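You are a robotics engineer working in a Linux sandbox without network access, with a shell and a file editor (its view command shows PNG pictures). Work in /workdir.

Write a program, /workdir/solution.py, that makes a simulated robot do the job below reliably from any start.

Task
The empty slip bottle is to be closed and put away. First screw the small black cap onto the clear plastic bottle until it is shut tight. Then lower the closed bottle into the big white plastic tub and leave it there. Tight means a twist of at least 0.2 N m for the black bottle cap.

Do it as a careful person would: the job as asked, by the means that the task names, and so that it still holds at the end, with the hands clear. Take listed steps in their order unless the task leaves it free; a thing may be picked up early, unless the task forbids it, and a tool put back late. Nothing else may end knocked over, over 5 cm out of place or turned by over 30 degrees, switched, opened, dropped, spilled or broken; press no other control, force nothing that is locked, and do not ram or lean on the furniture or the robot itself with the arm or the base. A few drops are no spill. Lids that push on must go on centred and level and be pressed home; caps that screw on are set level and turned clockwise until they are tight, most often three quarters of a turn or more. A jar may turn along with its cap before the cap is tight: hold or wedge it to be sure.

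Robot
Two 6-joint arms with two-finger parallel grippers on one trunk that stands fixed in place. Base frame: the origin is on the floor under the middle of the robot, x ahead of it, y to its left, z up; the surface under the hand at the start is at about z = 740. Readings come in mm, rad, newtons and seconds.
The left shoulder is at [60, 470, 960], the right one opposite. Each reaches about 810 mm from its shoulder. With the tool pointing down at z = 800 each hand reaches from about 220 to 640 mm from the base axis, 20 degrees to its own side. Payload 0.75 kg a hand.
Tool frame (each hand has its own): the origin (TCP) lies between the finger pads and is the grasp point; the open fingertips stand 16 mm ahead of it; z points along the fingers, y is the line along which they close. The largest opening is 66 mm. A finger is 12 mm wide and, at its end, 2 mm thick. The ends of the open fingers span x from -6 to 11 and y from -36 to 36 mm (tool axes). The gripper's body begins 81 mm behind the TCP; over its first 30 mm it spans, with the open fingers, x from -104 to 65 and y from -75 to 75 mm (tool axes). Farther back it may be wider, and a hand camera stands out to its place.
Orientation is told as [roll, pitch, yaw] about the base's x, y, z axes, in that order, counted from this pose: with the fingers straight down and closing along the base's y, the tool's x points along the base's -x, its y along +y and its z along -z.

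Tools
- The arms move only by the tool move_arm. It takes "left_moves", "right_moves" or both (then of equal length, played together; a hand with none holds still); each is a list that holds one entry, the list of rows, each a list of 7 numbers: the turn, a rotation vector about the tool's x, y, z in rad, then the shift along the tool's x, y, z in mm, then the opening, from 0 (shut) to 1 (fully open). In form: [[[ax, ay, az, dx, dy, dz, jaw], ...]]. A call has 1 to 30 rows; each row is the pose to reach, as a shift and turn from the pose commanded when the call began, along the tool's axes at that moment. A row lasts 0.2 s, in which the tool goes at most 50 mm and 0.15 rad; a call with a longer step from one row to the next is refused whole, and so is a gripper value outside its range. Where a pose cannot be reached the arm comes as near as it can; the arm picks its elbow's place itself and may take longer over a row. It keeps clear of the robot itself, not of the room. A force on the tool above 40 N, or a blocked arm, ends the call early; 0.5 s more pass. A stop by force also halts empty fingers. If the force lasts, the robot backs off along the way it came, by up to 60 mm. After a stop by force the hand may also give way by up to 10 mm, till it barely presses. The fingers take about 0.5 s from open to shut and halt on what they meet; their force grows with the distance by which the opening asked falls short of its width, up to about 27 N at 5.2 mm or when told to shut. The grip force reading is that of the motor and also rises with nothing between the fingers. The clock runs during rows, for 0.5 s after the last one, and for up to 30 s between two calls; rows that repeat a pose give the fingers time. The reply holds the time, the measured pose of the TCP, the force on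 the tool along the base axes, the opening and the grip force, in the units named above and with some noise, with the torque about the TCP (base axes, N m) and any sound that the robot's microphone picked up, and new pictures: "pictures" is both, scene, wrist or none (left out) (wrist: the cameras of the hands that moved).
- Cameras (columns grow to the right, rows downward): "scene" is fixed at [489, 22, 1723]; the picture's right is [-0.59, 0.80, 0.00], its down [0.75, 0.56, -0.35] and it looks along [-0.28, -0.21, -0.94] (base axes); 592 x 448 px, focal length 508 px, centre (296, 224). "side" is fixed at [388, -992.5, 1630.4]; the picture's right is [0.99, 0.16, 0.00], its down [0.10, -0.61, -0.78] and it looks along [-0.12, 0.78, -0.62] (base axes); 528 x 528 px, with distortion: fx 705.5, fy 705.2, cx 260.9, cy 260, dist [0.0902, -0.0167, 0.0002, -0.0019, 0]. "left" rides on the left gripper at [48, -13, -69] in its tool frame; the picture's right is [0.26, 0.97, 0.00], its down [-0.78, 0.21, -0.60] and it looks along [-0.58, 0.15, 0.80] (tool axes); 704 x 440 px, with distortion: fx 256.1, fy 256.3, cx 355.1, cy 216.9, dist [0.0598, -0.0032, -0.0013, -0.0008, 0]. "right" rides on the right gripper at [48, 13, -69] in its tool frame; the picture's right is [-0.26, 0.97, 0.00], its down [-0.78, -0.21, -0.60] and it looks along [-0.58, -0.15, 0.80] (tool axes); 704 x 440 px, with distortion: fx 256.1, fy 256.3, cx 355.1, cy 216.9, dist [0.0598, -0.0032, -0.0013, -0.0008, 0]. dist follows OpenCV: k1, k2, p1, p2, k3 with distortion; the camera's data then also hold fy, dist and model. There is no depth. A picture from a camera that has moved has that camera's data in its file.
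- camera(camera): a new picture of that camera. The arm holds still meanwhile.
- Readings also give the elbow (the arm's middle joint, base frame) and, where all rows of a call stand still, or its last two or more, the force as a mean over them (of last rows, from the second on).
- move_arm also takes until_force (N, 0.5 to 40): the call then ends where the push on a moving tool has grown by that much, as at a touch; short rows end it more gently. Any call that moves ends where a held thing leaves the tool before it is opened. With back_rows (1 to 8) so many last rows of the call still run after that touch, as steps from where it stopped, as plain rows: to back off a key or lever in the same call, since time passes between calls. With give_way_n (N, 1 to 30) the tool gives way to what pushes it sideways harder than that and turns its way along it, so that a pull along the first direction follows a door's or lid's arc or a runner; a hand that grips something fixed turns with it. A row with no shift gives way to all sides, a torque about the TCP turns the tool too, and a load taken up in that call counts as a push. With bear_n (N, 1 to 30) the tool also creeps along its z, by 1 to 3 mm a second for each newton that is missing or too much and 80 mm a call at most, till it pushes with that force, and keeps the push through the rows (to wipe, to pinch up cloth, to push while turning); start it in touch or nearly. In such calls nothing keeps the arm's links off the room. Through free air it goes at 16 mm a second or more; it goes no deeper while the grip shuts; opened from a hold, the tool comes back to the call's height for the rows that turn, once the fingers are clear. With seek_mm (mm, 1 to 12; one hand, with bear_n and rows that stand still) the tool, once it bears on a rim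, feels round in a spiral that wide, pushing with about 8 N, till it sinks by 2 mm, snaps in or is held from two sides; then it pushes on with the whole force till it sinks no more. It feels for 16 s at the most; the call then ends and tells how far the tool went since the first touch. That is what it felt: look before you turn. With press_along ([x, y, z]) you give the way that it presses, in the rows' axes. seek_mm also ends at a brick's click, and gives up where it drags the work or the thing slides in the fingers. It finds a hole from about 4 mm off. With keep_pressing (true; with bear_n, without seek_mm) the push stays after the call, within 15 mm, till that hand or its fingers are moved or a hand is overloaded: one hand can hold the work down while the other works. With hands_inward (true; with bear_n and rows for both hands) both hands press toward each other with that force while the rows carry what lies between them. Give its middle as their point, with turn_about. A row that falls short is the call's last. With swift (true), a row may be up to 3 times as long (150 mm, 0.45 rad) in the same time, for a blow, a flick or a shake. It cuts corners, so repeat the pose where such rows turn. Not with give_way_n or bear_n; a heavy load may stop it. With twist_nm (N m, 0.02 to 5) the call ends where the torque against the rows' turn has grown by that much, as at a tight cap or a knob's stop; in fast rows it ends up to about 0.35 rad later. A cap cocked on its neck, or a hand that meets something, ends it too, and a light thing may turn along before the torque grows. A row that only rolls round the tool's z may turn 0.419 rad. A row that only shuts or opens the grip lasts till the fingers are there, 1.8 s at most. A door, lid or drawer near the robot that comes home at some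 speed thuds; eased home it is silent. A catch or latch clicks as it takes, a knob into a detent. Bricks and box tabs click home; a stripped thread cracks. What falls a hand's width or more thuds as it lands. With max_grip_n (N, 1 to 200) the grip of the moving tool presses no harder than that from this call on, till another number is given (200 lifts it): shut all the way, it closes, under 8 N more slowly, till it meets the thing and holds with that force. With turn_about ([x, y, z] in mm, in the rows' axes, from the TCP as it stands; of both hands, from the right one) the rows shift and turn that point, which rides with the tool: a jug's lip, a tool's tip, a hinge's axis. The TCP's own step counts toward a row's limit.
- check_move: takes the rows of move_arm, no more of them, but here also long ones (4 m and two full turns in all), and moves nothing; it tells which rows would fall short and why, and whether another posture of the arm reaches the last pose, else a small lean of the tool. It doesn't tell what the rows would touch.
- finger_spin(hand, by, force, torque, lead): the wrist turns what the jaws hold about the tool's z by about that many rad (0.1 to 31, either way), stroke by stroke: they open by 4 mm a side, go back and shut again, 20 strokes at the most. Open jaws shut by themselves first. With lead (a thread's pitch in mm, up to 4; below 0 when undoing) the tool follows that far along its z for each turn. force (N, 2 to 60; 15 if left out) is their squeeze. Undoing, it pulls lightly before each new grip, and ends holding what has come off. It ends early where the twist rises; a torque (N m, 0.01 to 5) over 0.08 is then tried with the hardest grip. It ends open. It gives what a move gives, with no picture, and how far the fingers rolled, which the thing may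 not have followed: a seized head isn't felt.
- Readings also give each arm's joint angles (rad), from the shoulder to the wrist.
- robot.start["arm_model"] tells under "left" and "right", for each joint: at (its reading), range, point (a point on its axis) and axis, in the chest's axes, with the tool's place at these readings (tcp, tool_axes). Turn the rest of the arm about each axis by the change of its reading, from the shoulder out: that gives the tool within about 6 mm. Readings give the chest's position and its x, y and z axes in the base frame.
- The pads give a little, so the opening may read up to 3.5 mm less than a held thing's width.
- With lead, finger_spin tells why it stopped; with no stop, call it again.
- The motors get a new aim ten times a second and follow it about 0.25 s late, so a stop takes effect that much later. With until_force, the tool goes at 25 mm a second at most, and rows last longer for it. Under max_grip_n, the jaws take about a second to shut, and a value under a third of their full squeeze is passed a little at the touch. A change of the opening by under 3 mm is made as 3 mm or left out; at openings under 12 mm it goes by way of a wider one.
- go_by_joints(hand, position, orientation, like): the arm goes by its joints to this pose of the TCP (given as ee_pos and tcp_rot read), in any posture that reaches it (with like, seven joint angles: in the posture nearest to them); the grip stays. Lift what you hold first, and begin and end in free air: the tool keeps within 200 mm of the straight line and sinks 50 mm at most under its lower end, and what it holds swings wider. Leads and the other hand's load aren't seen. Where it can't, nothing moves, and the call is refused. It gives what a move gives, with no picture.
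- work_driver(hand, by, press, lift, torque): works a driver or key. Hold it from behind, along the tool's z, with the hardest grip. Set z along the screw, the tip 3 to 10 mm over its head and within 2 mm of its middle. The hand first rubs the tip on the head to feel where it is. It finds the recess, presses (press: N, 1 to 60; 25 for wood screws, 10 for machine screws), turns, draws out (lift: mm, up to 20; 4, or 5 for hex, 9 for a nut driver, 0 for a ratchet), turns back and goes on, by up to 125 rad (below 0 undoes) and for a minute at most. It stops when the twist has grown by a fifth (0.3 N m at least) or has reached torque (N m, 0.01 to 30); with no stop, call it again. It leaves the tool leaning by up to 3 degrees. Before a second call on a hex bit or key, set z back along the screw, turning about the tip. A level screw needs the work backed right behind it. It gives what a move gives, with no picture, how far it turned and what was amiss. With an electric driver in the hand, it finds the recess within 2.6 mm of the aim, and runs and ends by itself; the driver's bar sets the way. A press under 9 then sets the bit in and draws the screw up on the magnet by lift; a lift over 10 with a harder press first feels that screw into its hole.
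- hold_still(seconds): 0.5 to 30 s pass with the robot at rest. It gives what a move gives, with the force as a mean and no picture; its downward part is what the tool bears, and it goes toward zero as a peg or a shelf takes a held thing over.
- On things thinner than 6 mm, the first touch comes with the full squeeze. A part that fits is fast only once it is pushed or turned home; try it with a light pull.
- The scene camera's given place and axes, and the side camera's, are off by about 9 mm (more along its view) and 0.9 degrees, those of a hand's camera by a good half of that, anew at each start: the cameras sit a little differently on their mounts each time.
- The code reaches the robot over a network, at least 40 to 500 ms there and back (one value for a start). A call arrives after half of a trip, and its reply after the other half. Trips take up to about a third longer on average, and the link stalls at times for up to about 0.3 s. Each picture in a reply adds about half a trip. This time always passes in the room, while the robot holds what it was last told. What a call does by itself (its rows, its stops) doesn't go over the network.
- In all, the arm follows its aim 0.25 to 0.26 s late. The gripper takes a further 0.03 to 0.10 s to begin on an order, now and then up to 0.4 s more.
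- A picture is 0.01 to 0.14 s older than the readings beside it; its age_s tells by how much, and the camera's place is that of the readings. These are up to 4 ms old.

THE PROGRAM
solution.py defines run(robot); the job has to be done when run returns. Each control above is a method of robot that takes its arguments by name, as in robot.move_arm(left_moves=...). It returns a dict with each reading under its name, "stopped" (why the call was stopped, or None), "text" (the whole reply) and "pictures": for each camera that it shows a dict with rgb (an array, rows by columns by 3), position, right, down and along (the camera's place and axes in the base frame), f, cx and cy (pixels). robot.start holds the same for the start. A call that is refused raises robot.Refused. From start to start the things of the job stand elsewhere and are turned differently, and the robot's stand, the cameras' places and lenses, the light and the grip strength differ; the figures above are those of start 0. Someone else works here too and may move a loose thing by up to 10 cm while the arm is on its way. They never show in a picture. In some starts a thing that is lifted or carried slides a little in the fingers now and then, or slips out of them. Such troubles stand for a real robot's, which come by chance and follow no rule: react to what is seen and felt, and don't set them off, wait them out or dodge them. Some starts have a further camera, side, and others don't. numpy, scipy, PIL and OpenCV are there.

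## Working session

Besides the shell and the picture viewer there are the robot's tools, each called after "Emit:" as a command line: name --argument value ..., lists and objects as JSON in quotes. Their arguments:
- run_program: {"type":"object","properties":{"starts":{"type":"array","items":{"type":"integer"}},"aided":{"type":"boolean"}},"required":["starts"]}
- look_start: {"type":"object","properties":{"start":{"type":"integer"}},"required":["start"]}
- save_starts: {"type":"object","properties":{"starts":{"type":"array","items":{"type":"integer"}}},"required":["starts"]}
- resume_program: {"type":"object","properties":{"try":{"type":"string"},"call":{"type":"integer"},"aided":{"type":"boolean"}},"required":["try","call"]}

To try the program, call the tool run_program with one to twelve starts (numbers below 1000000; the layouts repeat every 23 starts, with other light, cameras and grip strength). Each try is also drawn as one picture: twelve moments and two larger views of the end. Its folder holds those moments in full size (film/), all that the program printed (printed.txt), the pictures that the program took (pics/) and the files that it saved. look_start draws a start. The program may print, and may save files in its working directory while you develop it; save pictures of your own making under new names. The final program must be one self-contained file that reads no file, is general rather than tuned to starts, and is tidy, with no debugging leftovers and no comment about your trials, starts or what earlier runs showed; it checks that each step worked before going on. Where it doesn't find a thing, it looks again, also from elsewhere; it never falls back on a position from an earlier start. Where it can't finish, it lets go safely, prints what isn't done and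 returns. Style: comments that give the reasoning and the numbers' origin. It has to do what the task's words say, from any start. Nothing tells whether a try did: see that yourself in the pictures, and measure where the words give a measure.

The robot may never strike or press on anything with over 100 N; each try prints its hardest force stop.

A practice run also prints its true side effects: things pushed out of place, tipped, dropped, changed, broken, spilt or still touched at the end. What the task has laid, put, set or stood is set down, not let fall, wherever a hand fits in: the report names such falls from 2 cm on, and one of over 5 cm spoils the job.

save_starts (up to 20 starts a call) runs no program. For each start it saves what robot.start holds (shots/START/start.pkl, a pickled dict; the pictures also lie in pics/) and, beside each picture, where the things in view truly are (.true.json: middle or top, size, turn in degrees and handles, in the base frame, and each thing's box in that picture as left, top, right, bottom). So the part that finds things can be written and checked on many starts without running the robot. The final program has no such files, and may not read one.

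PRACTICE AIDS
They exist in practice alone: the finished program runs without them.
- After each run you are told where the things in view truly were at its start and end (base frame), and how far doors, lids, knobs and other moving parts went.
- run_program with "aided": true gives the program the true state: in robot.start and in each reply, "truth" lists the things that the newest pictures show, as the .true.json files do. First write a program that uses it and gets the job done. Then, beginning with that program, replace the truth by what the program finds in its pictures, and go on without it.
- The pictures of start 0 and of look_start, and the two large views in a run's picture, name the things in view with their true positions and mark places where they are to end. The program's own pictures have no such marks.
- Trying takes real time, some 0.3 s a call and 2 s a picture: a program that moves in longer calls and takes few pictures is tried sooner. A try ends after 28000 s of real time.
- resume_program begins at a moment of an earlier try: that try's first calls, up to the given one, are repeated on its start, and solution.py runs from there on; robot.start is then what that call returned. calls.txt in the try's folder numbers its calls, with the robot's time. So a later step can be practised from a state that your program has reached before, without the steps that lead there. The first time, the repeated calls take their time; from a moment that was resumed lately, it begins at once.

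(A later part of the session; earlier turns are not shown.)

```bash
cd /workdir; cat wrap.py dev.py build.py sm.py fv.py pool.py z2.py; cat ld5.py
```

```text
import sys,time; sys.path.insert(0,'/workdir')
import dev
from dev import *
dev.KEEP=('command','leads','skew','lens','jaw')
SN={CAP:'CAP',BOTTLE:'BOT',CLOSED:'CLO',TUB:'TUB'}
_run=run; FITS=[]; LEARN=[]
def trace(r):
    def wrapm(cls,name,after):
        f=getattr(cls,name)
        def g(self,*a,**k):
            try: out=f(self,*a,**k)
            except Exception as e:
                if cls is Job: print(f'  !! {name}: {e!r}'[:200])
                raise
            after(self,out,*a,**k); return out
        setattr(cls,name,g)
    n=lambda: r.base+len(r.log)
    def tl(arm,t): 
        i=arm.inward(t); return f'tool {i.foot} tilt {np.degrees(np.cross(-UP,i.axis))[:2]} s{t.score:.2f}/{t.share:.2f}'
    def spot(job,out,arm,view,shape,*a,**k):
        print(f'  [{n()}] {arm.name[0]} spot {SN[shape]}',(f'{out.foot} {tl(arm,out)} skew {np.degrees(rotvec(arm.skew))[:2]}' if out else None),f'tcp {arm.tcp}',rel(r))
    wrapm(Job,'spot',spot)
    wrapm(Job,'check_load',lambda job,out,view: print(f'  [{n()}] load {SN[job.load[1]]} {tl(job.load[0],out)} w{job.load[0].width}'))
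    wrapm(Job,'survey',lambda job,out: print(f'[{n()}] survey',{SN[k]:v[:2].round().tolist() for k,v in job.places.items()},[(k.split()[-1],t['centre'][:2]) for k,t in r.truth.items() if k.split()[-1] in('bottle','cap','tub')]))
    wrapm(Arm,'calibrate',lambda a,out,v: print(f'  cal {a.name[0]} {a.lens[0]} {a.lens[2]:.2f}'))
    wrapm(Arm,'roll',lambda a,out,by,pace=.4: a.jaw==0 and by>0 and print(f'  [{n()}] roll {a.rolled():.2f} T {a.twist:.2f} F {a.force} tcp {a.tcp} w{a.width}',rel(r)))
    wrapm(Arm,'bear',lambda a,out,f: print(f'  [{n()}] bear {f} F {a.force} tcp {a.tcp} leads {(a.leads*1e3).round().tolist()}'))
    wrapm(Arm,'sink',lambda a,out,tcp,*x,**k: print(f'  [{n()}] sink {out} miss {a.tcp-tcp} F {a.force}'))
    wrapm(Arm,'grip',lambda a,out,w: print(f'  [{n()}] grip {a.name[0]} {w} -> {a.width} {r.last[a.name+"_grip_force"]}N'))
    for name in('put_aside','take','set_cap','run_down','tighten','stow','set_down','reach_for'):
        def deco(name):
            f=getattr(Job,name)
            def g(self,*a,**k):
                print(f'[{n()}] t={r.last["clock"]} {name}',[SN.get(x,getattr(x,'name',None)) if isinstance(x,(Shape,Arm)) else np.round(x,2).tolist() for x in a if not callable(x)],k)
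                return f(self,*a,**k)
            setattr(Job,name,g)
        deco(name)
    l0=Arm.learn
    def learn(self,heading):
        LEARN.append((n(),self.name,heading.copy(),self.command-self.joints,self.leads.copy(),self.joints.copy())); l0(self,heading)
    Arm.learn=learn
    f0=View.fit
    def fit(self,shape,guess,*a,**k):
        out=f0(self,shape,guess,*a,**k); FITS.append((n(),SN[shape],self.eye.copy(),self.axes.copy(),out.foot,out.axis,out.score,out.share)); return out
    View.fit=fit
    i0=Job.__init__
    def init(self,robot): i0(self,robot); r.arms=self.arms; r.job=self
    Job.__init__=init
def run(robot):
    r=Spy(robot,0); trace(r); t=time.process_time()
    try: _run(r)
    finally:
        r.save(); pickle.dump(FITS,open('fits.pkl','wb')); pickle.dump(LEARN,open('learn.pkl','wb'))
        snd=[(i+1,e[2]['sound']) for i,e in enumerate(r.log) if e[0]!='camera' and e[2].get('sound')]
        print('END cpu',round(time.process_time()-t),'sounds',snd[:6]); print(' '*3000)
import pickle, copy, numpy as np
np.set_printoptions(linewidth=200,suppress=True,precision=1)
KEEP=('command','leads','camera_shift','camera_twist','jaw')
class Spy:
    """logs every call"""
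    def __init__(s,robot,verbose=True): s._r=robot; s.start=robot.start; s.Refused=robot.Refused; s.log=[]; s.truth={}; s.last=robot.start; s.verbose=verbose; s.see(robot.start); s.arms=[]; s.states=[]; s.base=0
    def see(s,rep):
        for t in rep.get('truth',[]): s.truth[t['name']]=t
    def T(s,n):
        for k,t in s.truth.items():
            if k.endswith(n): return np.array(t['centre'])
    def tt(s):
        return ' '.join(f"{k.split()[-1]}{t['centre']} y{t['yaw']:.0f} t{t['tilt']}" for k,t in s.truth.items() if k in('slip bottle','black bottle cap'))
    def state(s): return {a.name:{k:copy.deepcopy(getattr(a,k)) for k in KEEP} for a in s.arms}
    def restore(s,run,call):
        base,st=pickle.load(open(f'/workdir/runs/{run}/states.pkl','rb')); s.base=call
        for a in s.arms:
            for k,v in st[call-base][a.name].items(): setattr(a,k,v)
    def __getattr__(s,n):
        f=getattr(s._r,n)
        def g(**kw):
            s.states.append(s.state())
            rep=f(**kw); s.see(rep)
            if 'clock' in rep: s.last=rep
            s.log.append((n,kw,dict(s.last,**rep)))
            if s.verbose and 'clock' in rep:
                h=kw.get('hand') or ('left' if 'left_moves' in kw else 'right')
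                o={k:v for k,v in kw.items() if k not in('left_moves','right_moves','pictures','hand')}
                print(f" [{s.base+len(s.log)}] {rep['clock']} {h[0]} {rep[h+'_ee_pos']} F{rep[h+'_ft_force']} Tz{rep[h+'_torque'][2]} w{rep[h+'_gripper_width']} q7 {rep[h+'_joint angles'][6]} {o or ''} {(rep['stopped'] or '')[:90]} {rep.get('sound','')}"+(' '+rel(s) if s.verbose==2 else ''))
            return rep
        return g
    def save(s):
        pickle.dump((s.start,s.log),open('log.pkl','wb')); pickle.dump((s.base,s.states+[s.state()]),open('states.pkl','wb'))
def extra(rep):
    return [l for l in rep['text'].split('\n') if not any(l.startswith(p) for p in('left_','right_','chest','clock'))]
def rel(r):
    if 'slip bottle' not in r.truth or 'black bottle cap' not in r.truth: return ''
    b=r.truth['slip bottle']; c=r.truth['black bottle cap']
    return f"rel {(c['yaw']-b['yaw']+180)%360-180:.0f} bot {b['centre']} y{b['yaw']:.0f} t{b['tilt']} cap {c['centre']} t{c['tilt']}"
def rep_(n,f,a): 
    UP=np.array([0,0,1.])
    print(n,f.foot,'tilt',np.degrees(np.cross(UP,f.axis))[:2],f'{f.score:.2f} {f.share:.2f}','in tool',a.axes.T@(f.foot-a.tcp),np.degrees(a.axes.T@np.cross(-a.axes[:,2],f.axis))[:2])
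def jt(a):
    p,_,piv,h=a.forward(a.joints)
    return np.c_[np.cross(h,p-piv)/1000,h]@np.r_[a.force,a.torque]
import glob,sys
parts=[open(f).read().strip('\n') for f in sorted(glob.glob('/workdir/src/*.py'))]
txt='\n\n\n'.join(parts)+'\n'
open('/workdir/core.py','w').write(txt)
if len(sys.argv)>1:
    extra='' if sys.argv[1]=='final' else '\n\n'+open(sys.argv[1]).read()
    open('/workdir/solution.py','w').write(txt+extra)
"""sm.py NNN : summary of runs"""
import sys,glob,re,pickle,numpy as np
import tw
for d in sorted(sum((glob.glob(f'runs/{a}_start*') for a in sys.argv[1:]),[]),key=lambda d:(d[:8],int(d.split('start')[1]))):
    L=open(d+'/printed.txt').read().split('\n'); out=[]; call=0
    for l in L:
        m=re.match(r'\s*\[(\d+)\]',l)
        if m: call=m.group(1)
        if l.startswith(('Setback','twist','Not done','Done','Trace','The ')) or 'Error' in l: out.append(f'[{call}] '+l[:130])
        if l.startswith('END') and 'sounds []' not in l: out.append(l[:200])
    try:
        T=tw.table(d[5:]); rl=np.degrees(np.unwrap(np.radians(T[:,5]))); ex=f'turn {rl[0]-rl[-1]:.0f} lastT {T[-4:,2].mean():.2f} Fz {T[-4:,3].mean():.0f}'
    except Exception as e: ex=''
    print(d[5:],ex,' | '.join(out))
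"""fv.py RUN call ... : overlay fits"""
from core import *
import pickle,sys
from viz import *
SH={'CAP':CAP,'BOT':BOTTLE,'CLO':CLOSED,'TUB':TUB}
_c={}
def load(run):
    if run not in _c: _c[run]=(pickle.load(open(f'runs/{run}/log.pkl','rb'))[1],pickle.load(open(f'runs/{run}/fits.pkl','rb')),pickle.load(open(f'runs/{run}/states.pkl','rb')))
    return _c[run]
def view(run,call):
    log,F,(base,st)=load(run); n,kw,rep=log[call-1-base]; h='left' if 'left_moves' in kw else 'right' if 'right_moves' in kw else kw['camera']
    v=View(rep['pictures'][h]); v.rep=rep; v.hand=h; fs=[f for f in F if f[0]==call]; v.truth={t['name'].split()[-1]:t for t in rep.get('truth',[])}
    if h in('left','right'):
        s=st[call-1-base][h]; s2=st[call-base][h]; tcp=np.array(rep[h+'_ee_pos'],float); ax=s['skew']@Rotation.from_euler('xyz',rep[h+'_tcp_rot']).as_matrix()@DOWNWARD
        v.eye,v.axes=tcp+ax@s2['lens'][0],ax@s2['lens'][1]; v.cover_fingers(tcp,ax,rep[h+'_gripper_width']); v.tcp,v.tool=tcp,ax
    its=[]
    for f in fs:   # bring into this frame
        R=v.axes@f[3].T; its.append((SH[f[1]],Sighting(f[4],f[5],f[6],f[7]).moved(R,v.eye-R@f[2])))
    return v,its
def best(its):
    out={}
    for sh,s in its:
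        if sh not in out or s.merit()>out[sh].merit(): out[sh]=s
    return list(out.items())
if __name__=='__main__':
    ims=[];L=[];run=None; S=1; box=(0,0,704,440)
    for a in sys.argv[1:]:
        if 'start' in a: run=a; continue
        if a[0]=='z': S=float(a[1:]); box=(235,0,475,290); continue
        v,its=view(run,int(a)); its=best(its); ims.append(overlay(v,its,S,box)); L.append(f'{run[4:]}:{a} '+' '.join(f'{s.score:.2f}' for _,s in its))
    sheet(ims,max(1,min(len(ims),1450//max(i.shape[1] for i in ims))),labels=L)
import pickle,sys,glob,numpy as np,cv2
np.set_printoptions(linewidth=200,suppress=True,precision=2)
def seq(run):
    start,log=pickle.load(open(f'{run}/log.pkl','rb')); tr={}; out=[]; rel0=None; last=None; tot=0; free=[]; stroke=0; grip=0
    for i,(n,kw,rep) in enumerate(log):
        for t in rep.get('truth',[]): tr[t['name']]=t
        if 'slip bottle' not in tr or 'black bottle cap' not in tr: continue
        rel=tr['black bottle cap']['yaw']-tr['slip bottle']['yaw']
        isroll=False
        if n=='move_arm' and 'left_moves' in kw:
            rows=np.array(kw['left_moves'][0]); isroll=rows[-1,6]==0 and rows[-1,2]>0.01 and np.abs(rows[-1,[0,1,3,4,5]]).max()==0
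            if rows[-1,6]==1 and out: stroke=1
        isroll=isroll and np.hypot(*np.subtract(tr['black bottle cap']['centre'],tr['slip bottle']['centre'])[:2])<4
        if out or isroll: tot+=-((rel-last+180)%360-180)
        last=rel
        if isroll:
            R=__import__('scipy.spatial.transform',fromlist=['x']).Rotation.from_euler('xyz',rep['left_tcp_rot']).as_matrix()
            out.append((tot,np.dot(rep['left_torque'],R[:,2]),rep['left_ft_force'][2],stroke,rep['left_grip_force'],rep['left_ee_pos'][2],np.linalg.norm(rep['left_ft_force'])))
    return np.array(out),tot
if __name__=='__main__':
    im=np.full((620,1300,3),255,np.uint8); X=lambda a:int(40+(a-290)*15); Y=lambda t:int(560-t*1100)
    for g in np.arange(0,.51,.1): cv2.line(im,(35,Y(g)),(1300,Y(g)),(200,200,200)); cv2.putText(im,f'{g:.1f}',(2,Y(g)+4),0,.4,(0,0,0))
    for a in range(290,375,10): cv2.line(im,(X(a),0),(X(a),600),(200,200,200)); cv2.putText(im,str(a),(X(a)-10,612),0,.4,(0,0,0))
    rng=np.random.default_rng(1)
    for d in sorted(sum((glob.glob(f'runs/{a}_start*') for a in sys.argv[1:]),[])):
        S,tot=seq(d)
        if not len(S): continue
        idle=np.median(S[S[:,3]==0,1]); col=tuple(int(c) for c in rng.integers(0,220,3)); peak=np.maximum.accumulate(S[:,0])
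        new=np.r_[True,S[1:,0]>peak[:-1]+1]
        for s,nw in zip(S,new): cv2.circle(im,(X(s[0]+rng.uniform(-.3,.3)),Y(s[1]-idle)),4 if nw else 1,col,-1)
        pl=S[(S[:,0]>=tot-5)&(S[:,3]>0)]
        print(d[5:],'total',tot,'idle %.3f'%idle,'grip %.0f'%S[-1,4],'plateau n',len(pl),'T %.3f Fz %.1f ratio %.4f'%(pl[:,1].mean()-idle,pl[:,2].mean(),(pl[:,1].mean()-idle+.045)/pl[:,2].mean()),'first stroke',S[S[:,3]==0,0].max(),'Fmax %.0f'%S[:,6].max())
    cv2.imwrite('v/t.png',im)
from fv import *
from ld2 import pose
def calpics(run,h,n=4):
    log,F,(base,st)=load(run); out=[]
    for i,(nm,kw,rep) in enumerate(log):
        if nm=='move_arm' and h+'_moves' in kw and kw.get('pictures')=='wrist' and rep[h+'_gripper_width']>65.5:
            v=View(rep['pictures'][h]); p,R=pose(rep,h); v.eye,v.axes=R.T@(v.eye-p),R.T@v.axes; v.lens=st[i+1][h]['lens']; out.append(v)
    return out[:n]
def draw(v,lens,grey=None,S=2,box=(120,120,620,330)):
    import copy; w=copy.copy(v); w.eye,w.axes=lens[:2]
    im=(255*(v.rgb[:,:,::-1]/255.)**0.6).astype(np.uint8) if grey is None else cv2.cvtColor(cv2.normalize(grey,None,0,255,cv2.NORM_MINMAX).astype(np.uint8),cv2.COLOR_GRAY2BGR)
    x0,y0,x1,y1=box; cr=cv2.resize(im[y0:y1,x0:x1],None,fx=S,fy=S,interpolation=cv2.INTER_CUBIC)
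    for side in(-1,1):
        c=finger_corners(OPEN,side,45)
        for a,b in zip(c,c[1:]):
            for u,z in w.project(a+np.linspace(0,1,max(3,int(np.linalg.norm(b-a)/2)))[:,None]*(b-a)): cv2.circle(cr,(int((u-x0+.5)*S),int((z-y0+.5)*S)),1,(0,255,0),-1)
    return cr
if __name__=='__main__':
    V=calpics('014_start9','left'); g=np.mean([v.grey for v in V],0)
    sheet([draw(V[0],V[0].lens,S=1.4),draw(V[1],V[1].lens,S=1.4),draw(V[3],V[3].lens,g,S=1.4),draw(V[3],V[0].lens,g,S=1.4)],2)
from ld3 import *
np.set_printoptions(precision=2)
DS=[]
for d in sorted(glob.glob('runs/014_start*')):
    A,st,log=arms(d)
    for h in('left','right'):
        p0,R0,out=data(d,h)
        if len(out)<12: continue
        a=A[h]; pl,M,piv,hg=a.forward(a.joints); J0=np.c_[np.cross(hg,pl-piv),hg].T
        H=np.array([o['H']*(abs(o['dq'])<.3) for o in out])
        DS.append((p0,R0,out,J0,grav(dict(pl=pl,M=M,piv=piv,hg=hg)),H,np.array([grav(o) for o in out])))
def model(x,H,G): return H*(x[6:12]-x[18:24]*G)+G*x[12:18]
def resid(x,ds):
    p0,R0,out,J0,g0,H,G=ds; e=J0@model(x,x[:6],g0); 
    return leads(p0,R0,out,np.r_[e[:3]/1e3,e[3:]])-model(x,H,G)
mask=np.array([0,1,1,0,0,0, 1,1,1,1,1,1, 0,1,1,0,0,0., 0,1,1,0,0,0])
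s=least_squares(lambda x:np.r_[np.concatenate([(resid(x*mask,ds)*(ds[5]!=0)).ravel() for ds in DS]),x*1e-3],np.ones(24),loss='soft_l1',f_scale=4); x=s.x*mask
print(x.reshape(4,6))
C=np.array([np.linalg.inv(o['Ji'])@(e*(H!=0))/1e3 for ds in DS for e,H,o in zip(resid(x,ds),ds[5],ds[2]) if abs(o['dq']).max()<.3]); print(C.mean(0),C.std(0))
for d in('runs/014_start4','runs/014_start8','runs/014_start9'):
    A,st,log=arms(d); a=A['left']; L={l[0]:l for l in pickle.load(open(d+'/learn.pkl','rb')) if l[1]=='left'}; p=None
    for i,(n,kw,rep) in enumerate(log):
        if n=='move_arm' and 'left_moves' in kw:
            a.read(rep); m,M=pose(rep,'left')
            if rep['stopped']: p,R=m,M; print(d,i+1,rep['stopped'],kw['left_moves'][0][-1],log[i-1][2]['left_ft_force']); continue
            if p is None: continue
            r=np.array(kw['left_moves'][0][-1]); p=p+R@r[3:6]; R=R@turn(r[:3])
            if i+1 in L:
                pl,_,piv,hg=a.forward(a.joints); J=np.c_[np.cross(hg,pl-piv),hg].T; H=L[i+1][2]
                e=(np.linalg.solve(J,np.r_[p-m,rotvec(R@M.T)])*1e3-model(x,H,grav(dict(pl=pl,M=M,piv=piv,hg=hg))))*(H!=0); print('  ',i+1,e.round(),(J@e/1e3)[:3])
```

```bash
cd /workdir; cat ld2.py ld3.py; cat tw.py viz.py x_tw.py; OMP_NUM_THREADS=1 python3 ld5.py 2>&1 | head -30
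```

```text
from core import *
import pickle,sys,glob
np.set_printoptions(linewidth=220,suppress=True,precision=1)
class F: pass
def arms(d):
    st,log=pickle.load(open(d+'/log.pkl','rb')); f=F(); f.start=st; return {h:Arm(f,h) for h in('left','right')},st,log
def pose(rep,h): return np.array(rep[h+'_ee_pos'],float), Rotation.from_euler('xyz',rep[h+'_tcp_rot']).as_matrix()@DOWNWARD
if __name__=='__main__':
  for d in sys.argv[1:]:
    A,st,log=arms('runs/'+d)
    for h in('right',):
        a=A[h]; p,R=pose(st,h); print(h,'start',p,rotvec(R@DOWNWARD.T)*1e3); R=DOWNWARD.copy()
        for i,(n,kw,rep) in enumerate(log):
            if n=='move_arm' and h+'_moves' in kw:
                r=np.array(kw[h+'_moves'][0][-1]); p=p+R@r[3:6]; R=R@turn(r[:3]); m,M=pose(rep,h)
                if np.abs(r[:6]).max()>0:
                    a.read(rep); q=a.solve(p,R,a.joints)
                    print(i+1,'len %3.0f'%np.linalg.norm(r[3:6]),m,'cmd-meas',p-m,rotvec(R@M.T)*1e3,'joints',((q-a.joints)*1e3).round(),'model',((a.joints-np.array(rep[h+'_joint angles'])[JOINTS])*1e3).round(), [l for l in rep['text'].split('\n') if 'short' in l or 'near' in l][:1])
from ld2 import *
from scipy.optimize import least_squares
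def data(d,h):
    A,st,log=arms(d); a=A[h]; p0,R0=pose(st,h); p,R=np.zeros(3),np.eye(3); out=[]; prev=a.joints.copy()
    L={l[0]:l for l in pickle.load(open(d+'/learn.pkl','rb')) if l[1]==h}
    for i,(n,kw,rep) in enumerate(log):
        if n=='move_arm' and h+'_moves' in kw:
            if rep['stopped']: break
            r=np.array(kw[h+'_moves'][0][-1]); p=p+R@r[3:6]; R=R@turn(r[:3]); a.read(rep)
            if i+1 in L:
                m,M=pose(rep,h); pl,_,piv,hg=a.forward(a.joints); J=np.c_[np.cross(hg,pl-piv),hg].T
                moved=np.abs(a.joints-prev)>0.004
                out.append(dict(p=p,R=R,m=m,M=M,Ji=np.linalg.inv(J),H=L[i+1][2]*moved,q=a.joints.copy(),dq=a.joints-prev,call=i+1,piv=piv,hg=hg,pl=pl,rows=len(kw[h+'_moves'][0])))
            prev=a.joints.copy()
    return p0,R0,out
def leads(p0,R0,out,x):
    Rs=turn(x[3:6]/1e3)@R0
    return np.array([o['Ji']@np.r_[p0+x[:3]+Rs@o['p']-o['m'],rotvec(Rs@o['R']@o['M'].T)] for o in out])*1e3
def grav(o):  # lever arms of the hand about each joint, m
    c=o['pl']-120*o['M'][:,2]
    return np.cross(o['hg'],c-o['piv'])[:,2]/1e3
if __name__=='__main__':
  for d in sorted(sum((glob.glob(f'runs/{a}_start*') for a in sys.argv[1:]),[])):
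    for h in('left','right'):
        p0,R0,out=data(d,h)
        if len(out)<12: continue
        H=np.array([o['H'] for o in out]); G=np.array([grav(o) for o in out])
        def res(x): return ((leads(p0,R0,out,x)-H*x[6:12]-G*x[12:18])*(H!=0))
        s=least_squares(lambda x:np.r_[res(x).ravel(),x[12:18]*.02],np.zeros(18),loss='soft_l1',f_scale=4); x=s.x; r=res(x)
        print(d[9:],h[0],len(out),'dp',x[:3],'drot',x[3:6],'nominal',rotvec(DOWNWARD@R0.T)*1e3,'fric',x[6:12].round(),'grav',x[[13,14,16]].round(),'rms',np.sqrt((r**2).sum(0)/(H!=0).sum(0)))
import pickle,sys,numpy as np
from dev import rel
class R: pass
def table(run):
    start,log=pickle.load(open(f'runs/{run}/log.pkl','rb')); r=R(); r.truth={}; out=[]
    for i,(n,kw,rep) in enumerate(log):
        for t in rep.get('truth',[]): r.truth[t['name']]=t
        if n=='move_arm' and 'left_moves' in kw:
            rows=np.array(kw['left_moves'][0])
            if rows[-1,6]==0 and rows[-1,2]>0.01 and np.abs(rows[-1,[0,1,3,4,5]]).max()==0:
                b=r.truth['slip bottle'];c=r.truth['black bottle cap']
                out.append((i+1,rep['left_joint angles'][6],rep['left_torque'][2],rep['left_ft_force'][2],np.hypot(*rep['left_ft_force'][:2]),(c['yaw']-b['yaw']+180)%360-180,b['yaw'],rep['left_torque'][0],rep['left_torque'][1],rep['clock']))
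    return np.array(out)
if __name__=='__main__':
    import cv2
    runs=sys.argv[1:]; H=170; W=1250; im=np.full((H*len(runs),W,3),255,np.uint8)
    for k,run in enumerate(runs):
        T=table(run)
        if not len(T): continue
        rl=np.degrees(np.unwrap(np.radians(T[:,5]))); sx=min(20,(W-50)/len(T)); x=40+np.arange(len(T))*sx
        Y=lambda v:(k*H+H-20-np.clip(v,-.06,.55)*270).astype(int)
        for g in np.arange(0,.51,.1): cv2.line(im,(35,int(Y(g))),(W,int(Y(g))),(210,210,210)); cv2.putText(im,f'{g:.1f}',(2,int(Y(g))+4),0,.4,(0,0,0))
        for v,c in((T[:,2],(255,0,0)),(T[:,3]/100,(0,150,0)),((rl-rl[-1])/100,(0,0,255))):
            p=np.c_[x.astype(int),Y(v)]; cv2.polylines(im,[p],False,c,1,cv2.LINE_AA)
            for q in p: cv2.circle(im,tuple(int(u) for u in q),2,c,-1)
        cv2.putText(im,f'{run} total {rl[0]-rl[-1]:.0f}',(W-250,k*H+14),0,.45,(0,0,0))
    cv2.imwrite('v/t.png',im)
from core import *
def overlay(v,items,S=2,box=None,pad=25):
    im=(255*(v.rgb[:,:,::-1]/255.)**0.7).astype(np.uint8); im[v.free==0]=im[v.free==0]//2+np.array([50,0,0],np.uint8)
    P=[v.project(sh.outline(s.foot,s.axis,v.eye,np.linalg.norm(s.foot-v.eye)/v.focal[0]*3)[0]) for sh,s in items]
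    if box is None:
        A=np.vstack(P); box=(max(0,int(A[:,0].min())-pad),max(0,int(A[:,1].min())-pad),int(A[:,0].max())+pad,int(A[:,1].max())+pad)
    x0,y0,x1,y1=box; cr=cv2.resize(im[y0:y1,x0:x1],None,fx=S,fy=S,interpolation=cv2.INTER_CUBIC)
    for p,col in zip(P,[(0,255,0),(0,0,255),(255,255,0),(255,0,255)]*3):
        for u,w in p: cv2.circle(cr,(int((u-x0+.5)*S),int((w-y0+.5)*S)),1,col,-1)
    return cr
def sheet(ims,cols,name='v/t.png',labels=None):
    H=max(i.shape[0] for i in ims);W=max(i.shape[1] for i in ims); rows=(len(ims)+cols-1)//cols; M=np.zeros((rows*H,cols*W,3),np.uint8)
    for k,i in enumerate(ims):
        M[k//cols*H:k//cols*H+i.shape[0],k%cols*W:k%cols*W+i.shape[1]]=i
        if labels: cv2.putText(M,str(labels[k]),(k%cols*W+4,k//cols*H+16),0,0.5,(0,255,255),1)
    cv2.imwrite('/workdir/'+name,M)
import sys; sys.path.insert(0,'/workdir')
import dev
from dev import *
dev.KEEP=('command','leads','skew','lens','jaw')
def run(robot):
    r=Spy(robot,0); job=Job(r); r.arms=job.arms; a=job.left
    r.restore('012_start18',31); a.read(robot.start)
    def relang():
        b=r.truth['slip bottle']; c=r.truth['black bottle cap']; return (c['yaw']-b['yaw']+180)%360-180,b['yaw']
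    def steps(n,by,lab):
        T=[];F=[];R=[];Y=[]
        for _ in range(n):
            a.roll(by,pace=0.1); T.append(a.twist); F.append(a.force); q=relang(); R.append(round(q[0])); Y.append(round(q[1]))
        F=np.array(F)
        print(lab,'T',np.round(np.array(T)*100).astype(int).tolist(),'mean %.3f'%np.mean(T[1:]),'Fz %.1f'%F[:,2].mean(),'|F|max %.0f'%np.linalg.norm(F,axis=1).max(),'rel',R,'yaw',Y[0],Y[-1],'z %.1f'%a.tcp[2],r.last.get('sound',''))
    try:
        steps(3,.3,'in')
        for f in(3,12,24):
            a.bear(f); steps(8,.15,f'cw{f}'); steps(8,-.15,f'ccw{f}')
        a.bear(12); steps(7,.6,'run')
        a.bear(0); a.grip(OPEN); steps(8,-.15,'airccw'); steps(8,.15,'aircw'); a.roll(-4.6); a.grip(0)
        for f,n in((20,12),(24,4),(28,4),(31,4),(34,4)):
            a.bear(f); steps(n,.1,f'tight{f}')
        a.bear(28); steps(10,-.1,'undo')
    except Setback as e: print(e, r.last['text'][-900:])
    r.save()
[[ 0.    0.38  0.01 -0.   -0.   -0.  ]
 [ 2.27  5.03  3.27  1.9   3.18  2.65]
 [ 0.   50.93 24.18 -0.   -0.    0.  ]
 [ 0.   33.53  9.69  0.    0.    0.  ]]
[ 0.02  0.11 -0.08  0.    0.   -0.  ] [0.61 0.69 1.43 0.   0.   0.  ]
runs/014_start4 87 stopped in row 5 (left hand): the force on the tool passed its limit at 40 N (the readings are from after the stop); the commanded pose is now the measured one [-0.01107640723583721, -0.005316845106823875, -0.023964792216377772, -1.632158763328871, 1.6166348868237033, 4.813494707254673, 0.0] [8.3, -12.4, 27.1]
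   91 [ 0. 17. 10.  0.  0. -0.] [ -1.7    2.35 -11.99]
   93 [ 4. 20.  1. -0.  5.  5.] [-0.34 -1.07 -6.46]
   99 [ 22.  22.  -5. -14.   8.  20.] [ 1.14 -2.5  -3.53]
runs/014_start8 95 stopped in row 4 (left hand): the force on the tool passed its limit at 40 N (the readings are from after the stop); the commanded pose is now the measured one [-0.00010774109575638735, -0.0020508961998943562, -0.03190148774324794, -0.6932135515485688, 0.3456949178369982, 0.5568666188114223, 0.0] [2.5, -3.6, 27.4]
   99 [-0. 25.  1.  0.  5. -0.] [ -0.92   1.78 -13.59]
   101 [ 4. 25. -3. -6.  8. 10.] [ -0.13  -0.84 -10.35]
   107 [ 28.  18.   5. -17.   4.  28.] [-0.45 -2.82 -5.49]
runs/014_start9 82 stopped in row 5 (left hand): the force on the tool passed its limit at 40 N (the readings are from after the stop); the commanded pose is now the measured one [-0.006755983979678468, -0.00046039566324539084, -0.015074681779280933, -0.23456926460257924, 2.179077138563257, 5.179098048473069, 0.0] [1.4, -2.4, 24.5]
   87 [-0. 20. 10. -0. -2.  0.] [ -1.39   2.65 -13.67]
   88 [-0. 21.  7. -0. -3.  0.] [ -0.87   1.66 -13.19]
   90 [ 11.  23.  -0. -17.  -1.   6.] [ 1.7  -0.95 -6.83]
   98 [-1. 18.  6.  2.  0. -1.] [ -0.69   1.46 -11.4 ]
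   100 [-0. 16. 10. -0. -4.  2.] [ -1.13   2.66 -11.67]
   116 [ 0. 20.  9. -0.  0.  0.] [ -1.67   3.29 -13.06]
   117 [-0. 19. 12.  0. -1. -5.] [ -1.45   2.85 -13.92]
   119 [ 23.  16.   2. -18.   4.  21.] [ 0.49 -1.66 -4.02]
```

```bash
cd /workdir; cat runs/014_start10/printed.txt | cut -c1-230 | head -150; ls runs/014_start10 runs/014_start10/film
```

```text
  cal l [ 50.6 -14.8 -70.5] 0.94
  cal r [ 53.1  16.8 -70.4] 0.76
[6] survey {'BOT': [482.0, 97.0], 'TUB': [488.0, -124.0], 'CAP': [359.0, 196.0]} [('bottle', [484.0, 96.0]), ('tub', [491.0, -126.0]), ('cap', [360.0, 190.0])]
[6] t=6.2 put_aside ['BOT'] {}
[6] t=6.2 take ['left', 'BOT', 0.09, 0] {}
[6] t=6.2 reach_for ['left', 'BOT', 0.09, 0] {}
  cal l [ 50.6 -14.8 -70.5] 0.94
  [9] l spot BOT None tcp [477.7 101.7 936.5] rel -15 bot [435.0, 136.0, 804.0] y-75 t0 cap [360.0, 190.0, 747.0] t0
Setback: the bottle is not where it was seen before
  cal l [ 50.6 -14.8 -70.4] 0.95
  cal r [ 53.2  16.7 -70.4] 0.76
[15] survey {'BOT': [427.0, 137.0], 'TUB': [485.0, -128.0], 'CAP': [351.0, 194.0]} [('bottle', [435.0, 136.0]), ('tub', [491.0, -126.0]), ('cap', [360.0, 190.0])]
[15] t=38.1 put_aside ['BOT'] {}
[15] t=38.1 take ['left', 'BOT', 0.0, 0] {}
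[15] t=38.1 reach_for ['left', 'BOT', 0.0, 0] {}
  cal l [ 50.5 -14.8 -70.5] 0.95
  [18] l spot BOT [437.2 138.1 737.9] tool [ -9.3  10.6 199.4] tilt [-1.2  0.4] s0.87/1.00 skew [-1.6  0.2] tcp [425.  140.6 937.4] rel -15 bot [435.0, 136.0, 804.0] y-75 t0 cap [360.0, 190.0, 747.0] t0
  [20] l spot BOT [436.9 138.9 738.5] tool [  1.8   0.5 163.2] tilt [-0.   0.2] s0.88/1.00 skew [-1.5  0.1] tcp [437.5 137.8 901.7] rel -15 bot [435.0, 136.0, 804.0] y-75 t0 cap [360.0, 190.0, 747.0] t0
  [22] l spot BOT [436.4 138.7 738.5] tool [  0.4  -1.3 134.8] tilt [-0.  0.] s0.86/1.00 skew [-1.7  0.2] tcp [437.6 139.4 873.3] rel -15 bot [435.0, 136.0, 804.0] y-75 t0 cap [360.0, 190.0, 747.0] t0
  [23] grip l 0 -> 33.2 33.2N
  [26] load BOT tool [  0.4  -1.4 134.4] tilt [0.7 0. ] s0.89/0.76 w33.2
  [28] load BOT tool [  0.4  -1.4 134.8] tilt [0.8 0. ] s0.90/0.76 w33.2
[28] t=76.3 set_down [[399.0, 68.0, 738.46]] {}
  [29] sink True miss [ 1.2 -1.  -0.5] F [ 3.  -1.8 10.7]
  [30] bear 0 F [-2.4  1.1 -3.1] tcp [399.7  66.3 873. ] leads [[-1.0, -30.0, -1.0, -2.0, -4.0, -2.0], [2.0, 4.0, 4.0, -2.0, -1.0, -0.0]]
  [31] grip l 66.0 -> 65.9 0.1N
  [33] l spot BOT [399.5  66.8 738.3] tool [ -0.2  -2.3 177.3] tilt [0.7 0. ] s0.93/1.00 skew [-1.8  0.5] tcp [399.5  67.1 915.6] rel -8 bot [397.0, 65.0, 804.0] y-82 t0 cap [360.0, 190.0, 747.0] t0
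[33] t=84.2 set_cap [] {}
[33] t=84.2 take ['left', 'CAP'] {'roll': np.float64(0.900000000000003)}
[33] t=84.2 reach_for ['left', 'CAP', 0.0, 0.9] {}
  [35] l spot BOT [391.1  62.3 734.5] tool [ -19.  -132.6  201.6] tilt [-0.7  0.7] s0.68/1.00 skew [-1.9  0. ] tcp [351.5 193.1 934.3] rel -8 bot [397.0, 65.0, 804.0] y-82 t0 cap [360.0, 190.0, 747.0] t0
  [35] l spot CAP [363.7 190.8 736.7] tool [ -9.1  -1.8 197.8] tilt [-0.6  0.8] s0.83/1.00 skew [-1.8 -0.1] tcp [351.5 193.1 934.3] rel -8 bot [397.0, 65.0, 804.0] y-82 t0 cap [360.0, 190.0, 747.0] t0
  [37] l spot BOT [389.2  65.4 737.9] tool [  -6.1 -128.2  109.6] tilt [0.3 0.9] s0.85/0.26 skew [-1.4 -0.6] tcp [364.1 190.8 848. ] rel -8 bot [397.0, 65.0, 804.0] y-82 t0 cap [360.0, 190.0, 747.0] t0
  [37] l spot CAP [362.7 193.6 738.5] tool [  2.6   2.  109.5] tilt [0.5 0.8] s0.86/1.00 skew [-1.2 -0.5] tcp [364.1 190.8 848. ] rel -8 bot [397.0, 65.0, 804.0] y-82 t0 cap [360.0, 190.0, 747.0] t0
  [39] l spot BOT None tcp [363.5 192.5 792.3] rel -8 bot [397.0, 65.0, 804.0] y-82 t0 cap [360.0, 190.0, 747.0] t0
  [39] l spot CAP [360.6 194.2 738.9] tool [ 2.2  0.6 53.4] tilt [ 1.6 -0.5] s0.86/1.00 skew [0.1 0.5] tcp [363.5 192.5 792.3] rel -8 bot [397.0, 65.0, 804.0] y-82 t0 cap [360.0, 190.0, 747.0] t0
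  [41] l spot BOT None tcp [360.6 193.7 760.1] rel -8 bot [397.0, 65.0, 804.0] y-82 t0 cap [360.0, 190.0, 747.0] t0
  [41] l spot CAP [359.8 192.8 738.8] tool [ 0.7 -0.9 21.3] tilt [ 0.4 -0.7] s0.90/1.00 skew [0.4 1.3] tcp [360.6 193.7 760.1] rel -8 bot [397.0, 65.0, 804.0] y-82 t0 cap [360.0, 190.0, 747.0] t0
  [42] grip l 0 -> 38.4 33.3N
  [44] load CAP tool [ 0.6 -0.  20.6] tilt [ 0.2 -1. ] s0.94/0.73 w38.4
  [48] load CAP tool [ 0.9  0.2 19.7] tilt [-0.   1.3] s0.77/0.71 w37.9
  [48] l spot BOT [399.6  67.3 737.3] tool [ -5.2 -10.9 194.8] tilt [ 0.1 -2.1] s0.93/0.78 skew [-1.5  0.8] tcp [389.1  65.4 932.2] rel 93 bot [397.0, 65.0, 804.0] y-82 t0 cap [387.0, 62.0, 922.0] t2
  [50] load CAP tool [ 1.   0.1 19.5] tilt [-0.2  1.8] s0.79/0.71 w37.9
  [50] l spot BOT [399.1  67.7 737.7] tool [ -1.4  -0.4 173.1] tilt [ 0.2 -0.2] s0.94/0.71 skew [-1.7  0.9] tcp [399.6  67.1 910.8] rel 93 bot [397.0, 65.0, 804.0] y-82 t0 cap [398.0, 64.0, 900.0] t1
  [52] load CAP tool [ 0.7  0.1 19.5] tilt [-0.3  1.3] s0.77/0.71 w37.9
  [52] l spot BOT [399.1  67.8 737.7] tool [ -0.    1.2 164.3] tilt [-0.1  0. ] s0.94/0.70 skew [-1.6  0.8] tcp [400.  68. 902.] rel 93 bot [397.0, 65.0, 804.0] y-82 t0 cap [398.0, 65.0, 891.0] t0
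  [54] load CAP tool [ 0.8  0.1 19.4] tilt [-0.4  1.2] s0.75/0.70 w37.9
  [54] l spot BOT [398.8  67.7 737.7] tool [  1.5   0.3 153. ] tilt [0.  0.1] s0.93/0.65 skew [-1.6  0.8] tcp [398.7  68.9 890.7] rel 93 bot [397.0, 65.0, 804.0] y-82 t0 cap [397.0, 66.0, 880.0] t0
  [55] sink True miss [ 0.8 -0.  -0.2] F [ 8.9 -9.6 13.7]
  [56] bear 12.0 F [ 4.1 -5.3 15. ] tcp [399.3  68.6 879. ] leads [[-3.0, -24.0, -4.0, -3.0, -9.0, -4.0], [3.0, 2.0, 12.0, 0.0, 3.0, 1.0]]
  [57] load CAP tool [ 0.7  0.1 19.4] tilt [-0.5  1.1] s0.75/0.69 w37.9
  [57] l spot BOT [399.2  68.7 738.1] tool [ -0.3   0.  140.9] tilt [-0.  -0.1] s0.98/0.56 skew [-1.5  1.1] tcp [399.2  68.6 879. ] rel 93 bot [398.0, 65.0, 804.0] y-82 t0 cap [397.0, 65.0, 868.0] t0
[57] t=125.1 run_down [] {}
  [58] roll 2.21 T 0.04 F [ 4.6 -4.7 13.9] tcp [399.1  68.8 878.8] w37.9 rel 60 bot [398.0, 65.0, 804.0] y-82 t0 cap [397.0, 65.0, 868.0] t0
  [59] roll 1.61 T 0.05 F [ 6.4 -8.3 14.2] tcp [399.1  68.7 878.3] w37.9 rel 25 bot [397.0, 65.0, 804.0] y-82 t1 cap [397.0, 66.0, 868.0] t1
  [60] roll 1.01 T 0.10 F [-0.6  0.1 12.2] tcp [399.   68.8 878.1] w37.9 rel -9 bot [397.0, 66.0, 805.0] y-82 t1 cap [396.0, 66.0, 868.0] t1
  [61] roll 0.41 T 0.08 F [-7.5  7.9 10.1] tcp [398.7  68.8 877.8] w37.9 rel -42 bot [397.0, 66.0, 805.0] y-83 t1 cap [396.0, 66.0, 867.0] t1
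  [62] roll -0.19 T 0.07 F [-6.9  8.8  8.5] tcp [398.5  68.8 877.4] w37.9 rel -77 bot [397.0, 66.0, 805.0] y-83 t1 cap [396.0, 67.0, 867.0] t1
  [63] roll -0.79 T 0.07 F [ 1.2 -2.1 10.4] tcp [398.3  68.8 877.1] w37.9 rel -110 bot [397.0, 66.0, 805.0] y-84 t0 cap [396.0, 67.0, 866.0] t1
  [64] roll -1.39 T 0.07 F [-4.4  4.2  9.9] tcp [398.   68.9 876.7] w37.9 rel -144 bot [396.0, 66.0, 804.0] y-85 t0 cap [396.0, 67.0, 866.0] t0
  [65] roll -1.99 T 0.09 F [-6.9  6.3 10.3] tcp [397.8  69.  876. ] w37.9 rel -177 bot [396.0, 66.0, 804.0] y-86 t0 cap [396.0, 67.0, 865.0] t0
  [66] roll -2.59 T 0.08 F [-4.2  4.   9.7] tcp [397.9  69.  875.7] w37.9 rel 149 bot [397.0, 66.0, 804.0] y-86 t0 cap [397.0, 66.0, 865.0] t0
  [67] roll -2.80 T 0.03 F [  9.4 -13.4  16.2] tcp [398.   69.5 875.4] w37.9 rel 136 bot [397.0, 66.0, 804.0] y-86 t0 cap [397.0, 66.0, 865.0] t0
  [68] bear 0 F [ 5.2 -6.8  2.7] tcp [398.   69.6 875.5] leads [[-3.0, -24.0, -4.0, -3.0, -9.0, -4.0], [3.0, 2.0, 12.0, 0.0, 3.0, 1.0]]
  [69] grip l 66.0 -> 65.9 0.0N
[70] t=140.2 tighten [] {}
[70] t=140.2 reach_for ['left', 'CLO'] {'roll': 2.8}
  [73] l spot CLO [398.   68.5 738.3] tool [  4.7  -0.4 193.8] tilt [0.2 0.6] s0.95/1.00 skew [-1.9  1. ] tcp [397.5  71.1 932.1] rel 136 bot [397.0, 66.0, 804.0] y-86 t0 cap [397.0, 66.0, 865.0] t0
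  [75] l spot CLO [398.3  68.9 738.1] tool [ -0.6  -2.1 165.8] tilt [ 0.2 -0. ] s0.96/1.00 skew [-1.9  1.1] tcp [397.   67.8 903.9] rel 136 bot [397.0, 66.0, 804.0] y-86 t0 cap [397.0, 66.0, 865.0] t0
  [77] l spot CLO [398.1  69.2 738.3] tool [  0.6   1.4 138.6] tilt [-0.1  0.1] s0.93/1.00 skew [-1.9  1. ] tcp [399.  70. 877.] rel 136 bot [397.0, 66.0, 804.0] y-86 t0 cap [397.0, 66.0, 865.0] t0
  [78] grip l 0 -> 38.8 32.4N
  [79] bear 25.0 F [-6.4  8.2 19.4] tcp [398.8  70.5 876.2] leads [[-3.0, -29.0, -9.0, -3.0, -9.0, -4.0], [2.0, 3.0, 11.0, 0.0, 6.0, 0.0]]
  [80] roll 2.63 T 0.12 F [ 11.1 -14.8  27.4] tcp [399.1  70.4 876. ] w38.8 rel 126 bot [397.0, 67.0, 804.0] y-87 t0 cap [397.0, 67.0, 865.0] t0
  [81] roll 2.44 T 0.21 F [-0.7  0.6 19.9] tcp [399.2  70.5 875.9] w38.8 rel 115 bot [397.0, 67.0, 804.0] y-87 t0 cap [397.0, 67.0, 865.0] t0
  [82] roll 2.23 T 0.23 F [ 3.8 -4.7 23.1] tcp [400.2  71.3 875.8] w38.8 rel 108 bot [397.0, 68.0, 804.0] y-91 t0 cap [398.0, 68.0, 864.0] t1
  [83] bear 29.0 F [ 12.8 -14.6  29.3] tcp [400.   71.6 875.7] leads [[-3.0, -29.0, -9.0, -3.0, -9.0, -4.0], [2.0, 3.0, 11.0, 0.0, 6.0, 0.0]]
  [84] roll 2.05 T 0.29 F [-2.5  2.1 24.6] tcp [400.9  73.  875.7] w38.8 rel 106 bot [398.0, 70.0, 804.0] y-100 t0 cap [398.0, 70.0, 864.0] t0
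  [85] roll 1.86 T 0.36 F [ 12.3 -13.5  29.7] tcp [401.5  73.9 875.7] w38.8 rel 104 bot [399.0, 71.0, 804.0] y-109 t0 cap [399.0, 71.0, 864.0] t0
  [86] roll 1.65 T 0.35 F [ 2.1 -1.9 24.2] tcp [401.8  74.2 875.6] w38.8 rel 102 bot [399.0, 71.0, 804.0] y-118 t0 cap [399.0, 71.0, 864.0] t0
  [87] bear 31.833333333333332 F [ 12.5 -14.2  30.8] tcp [401.7  74.5 875.5] leads [[-3.0, -29.0, -9.0, -3.0, -9.0, -4.0], [2.0, 3.0, 11.0, 0.0, 6.0, 0.0]]
  [88] roll 1.48 T 0.44 F [ 13.1 -16.2  31.3] tcp [402.2  75.3 875.5] w38.8 rel 100 bot [399.0, 72.0, 804.0] y-126 t0 cap [399.0, 72.0, 864.0] t0
  [89] roll 1.28 T 0.45 F [ 13.4 -14.7  30.3] tcp [402.3  75.6 875.5] w38.8 rel 99 bot [399.0, 73.0, 804.0] y-136 t0 cap [399.0, 72.0, 864.0] t0
  [90] roll 1.08 T 0.44 F [ 7.  -7.9 29.8] tcp [402.2  75.6 875.3] w38.8 rel 98 bot [399.0, 73.0, 804.0] y-147 t0 cap [400.0, 73.0, 864.0] t0
  [91] bear 0 F [ 2.6 -3.6 -0.9] tcp [402.   75.7 875.8] leads [[-3.0, -29.0, -9.0, -3.0, -9.0, -4.0], [2.0, 3.0, 11.0, 0.0, 6.0, 0.0]]
  [92] grip l 66.0 -> 65.8 0.0N
twist 0.35 N m, cap at 117.2 mm, tilt 2.1
[94] t=174.0 stow [] {}
[94] t=174.0 take ['right', 'CLO', 0.44, 0] {}
[94] t=174.0 reach_for ['right', 'CLO', 0.44, 0] {}
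  cal r [ 53.1  16.8 -70.2] 0.86
  [98] r spot CLO [396.9  77.4 740.8] tool [ 35.9   1.1 187.6] tilt [ 0.5 22.3] s0.79/0.97 skew [-0.8  1.1] tcp [378.   42.1 927.5] rel 99 bot [400.0, 73.0, 804.0] y-148 t0 cap [400.0, 73.0, 865.0] t0
  cal r [ 53.1  16.8 -70.2] 0.88
  [100] r spot CLO [397.9  77.2 740.3] tool [ 50.3   0.9 152.7] tilt [-0.4 23.6] s0.77/0.81 skew [-0.9  1.3] tcp [388.6  62.9 900.1] rel 99 bot [400.0, 73.0, 804.0] y-148 t0 cap [400.0, 73.0, 865.0] t0
  [102] r spot CLO [399.1  77.5 740.2] tool [ 55.6  -4.4 126.1] tilt [-0.1 24.3] s0.69/0.77 skew [-1.3  1.1] tcp [393.5  77.2 877.9] rel 99 bot [400.0, 73.0, 804.0] y-148 t0 cap [400.0, 73.0, 865.0] t0
  [104] r spot CLO [398.7  77.5 740.3] tool [ 53.   -4.1 124. ] tilt [-0.  24.1] s0.67/0.80 skew [-1.4  1.3] tcp [393.   76.2 875.1] rel 99 bot [400.0, 73.0, 804.0] y-148 t0 cap [400.0, 73.0, 865.0] t0
  [106] r spot CLO [398.7  77.5 740.1] tool [ 50.5  -4.1 122.9] tilt [-0.1 23.9] s0.66/0.81 skew [-1.3  1.3] tcp [392.2  75.2 872.9] rel 99 bot [400.0, 73.0, 804.0] y-148 t0 cap [400.0, 73.0, 865.0] t0
Setback: the hand did not get round the bottle
[113] survey {'CLO': [393.0, 72.0], 'TUB': [485.0, -126.0]} [('bottle', [400.0, 73.0]), ('tub', [491.0, -126.0]), ('cap', [400.0, 73.0])]
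[113] t=206.5 stow [] {}
[113] t=206.5 take ['right', 'CLO', 0.44, 0] {}
[113] t=206.5 reach_for ['right', 'CLO', 0.44, 0] {}
  [116] r spot CLO [397.   76.7 739.6] tool [ 60.6   1.2 200. ] tilt [-0.3 25.3] s0.84/0.76 skew [-1.3  1.5] tcp [379.1  47.7 945.8] rel 99 bot [400.0, 73.0, 804.0] y-148 t0 cap [400.0, 73.0, 865.0] t0
  [118] r spot CLO [397.5  76.9 740.7] tool [ 59.9  -2.2 156.3] tilt [ 0.1 24.9] s0.80/0.75 skew [-1.4  1.8] tcp [388.6  65.9 907.5] rel 99 bot [400.0, 73.0, 804.0] y-148 t0 cap [400.0, 73.0, 865.0] t0
  [120] r spot CLO [398.8  77.2 740.3] tool [ 58.8  -0.3 126.8] tilt [-0.8 25. ] s0.69/0.76 skew [-1.3  1.1] tcp [395.7  76.3 880.1] rel 99 bot [400.0, 73.0, 804.0] y-148 t0 cap [400.0, 73.0, 865.0] t0
  [122] r spot CLO [398.8  77.4 740.1] tool [ 55.7  -2.1 127.3] tilt [-0.2 24. ] s0.70/0.78 skew [-1.3  1.1] tcp [395.   76.3 879. ] rel 99 bot [400.0, 73.0, 804.0] y-148 t0 cap [400.0, 73.0, 865.0] t0
  [124] r spot CLO [398.9  77.2 740.1] tool [ 57.4  -3.4 127.6] tilt [ 0.1 24.2] s0.69/0.76 skew [-1.4  1.2] tcp [395.2  77.1 880. ] rel 99 bot [400.0, 73.0, 804.0] y-148 t0 cap [400.0, 73.0, 865.0] t0
Setback: the hand did not get round the bottle
[131] survey {'CLO': [390.0, 75.0], 'TUB': [486.0, -125.0]} [('bottle', [400.0, 73.0]), ('tub', [491.0, -126.0]), ('cap', [400.0, 73.0])]
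[131] t=249.8 stow [] {}
[131] t=249.8 take ['right', 'CLO', 0.44, 0] {}
[131] t=249.8 reach_for ['right', 'CLO', 0.44, 0] {}
  [134] r spot CLO [396.6  76.9 741.2] tool [ 45.5  -2.3 189.3] tilt [ 0.5 24.1] s0.79/0.87 skew [-1.   1.5] tcp [376.2  44.4 932.1] rel 99 bot [400.0, 73.0, 804.0] y-148 t0 cap [400.0, 73.0, 865.0] t0
  [136] r spot CLO [397.4  76.9 740.7] tool [ 51.4   4.1 153.9] tilt [-0.3 24.1] s0.80/0.80 skew [-1.1  1.5] tcp [390.8  59.7 901.9] rel 99 bot [400.0, 73.0, 804.0] y-148 t0 cap [400.0, 73.0, 865.0] t0
  [138] r spot CLO [398.5  77.4 740.4] tool [ 52.7   0.6 127.2] tilt [-0.3 24. ] s0.69/0.79 skew [-1.3  1.2] tcp [395.6  72.7 878. ] rel 99 bot [400.0, 73.0, 804.0] y-148 t0 cap [400.0, 73.0, 865.0] t0
  [139] grip r 0 -> 38.5 32.7N
  [142] load CLO tool [ 53.4   0.9 127.6] tilt [-0.5 24.2] s0.70/0.65 w38.5
  [145] load CLO tool [ 53.6   1.3 128.6] tilt [-0.9 24.4] s0.79/0.66 w38.5
  [145] r spot TUB [ 488.7 -120.1  739.8] tool [121.2  -7.1 274.3] tilt [ 1.8 25. ] s0.62/0.39 skew [0.6 1.8] tcp [ 482.  -128.7 1039.6] rel 99 bot [486.0, -127.0, 966.0] y-168 t1 cap [486.0, -128.0, 1026.0] t1
  [147] load CLO tool [ 53.8   1.3 128.6] tilt [-1.  24.6] s0.71/0.67 w38.5
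  [147] r spot TUB [ 489.7 -119.4  740.4] tool [118.1   4.2 258.4] tilt [-0.4 25.1] s0.58/0.39 skew [0.8 1.4] tcp [ 485.6 -125.5 1024.4] rel 99 bot [491.0, -127.0, 951.0] y-167 t1 cap [490.0, -126.0, 1011.0] t1
  [149] load CLO tool [ 50.   -0.4 130.2] tilt [-0.2 22.9] s0.74/0.68 w38.5
  [149] r spot TUB [ 486.1 -124.3  740. ] tool [ 88.8   2.4 201.8] tilt [-1.3 23.1] s0.55/0.42 skew [-0.7  2.7] tcp [ 484.3 -122.3  960.4] rel 99 bot [490.0, -125.0, 887.0] y-168 t2 cap [489.0, -123.0, 947.0] t2
  [151] load CLO tool [ 49.4  -0.4 130.2] tilt [-0.1 22.6] s0.59/0.69 w38.5
  [151] r spot TUB None tcp [ 480.8 -126.5  903.8] rel 99 bot [485.0, -128.0, 831.0] y-170 t1 cap [485.0, -127.0, 891.0] t1
Setback: the tub is not where it was seen before
Setback: the right arm does not reach that far
Setback: the right arm does not reach that far
Setback: the right arm does not reach that far
Setback: the right arm does not reach that far
END cpu 85 sounds []
                                                                                                                                                                                                                                      
runs/014_start10:
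calls.txt
film
film.png
fits.pkl
learn.pkl
log.pkl
pics
printed.txt
solution.py
states.pkl

runs/014_start10/film:
00_0s.png
01_34s.png
02_63s.png
03_81s.png
04_99s.png
05_120s.png
06_135s.png
07_163s.png
08_193s.png
09_224s.png
10_267s.png
11_312s.png
```

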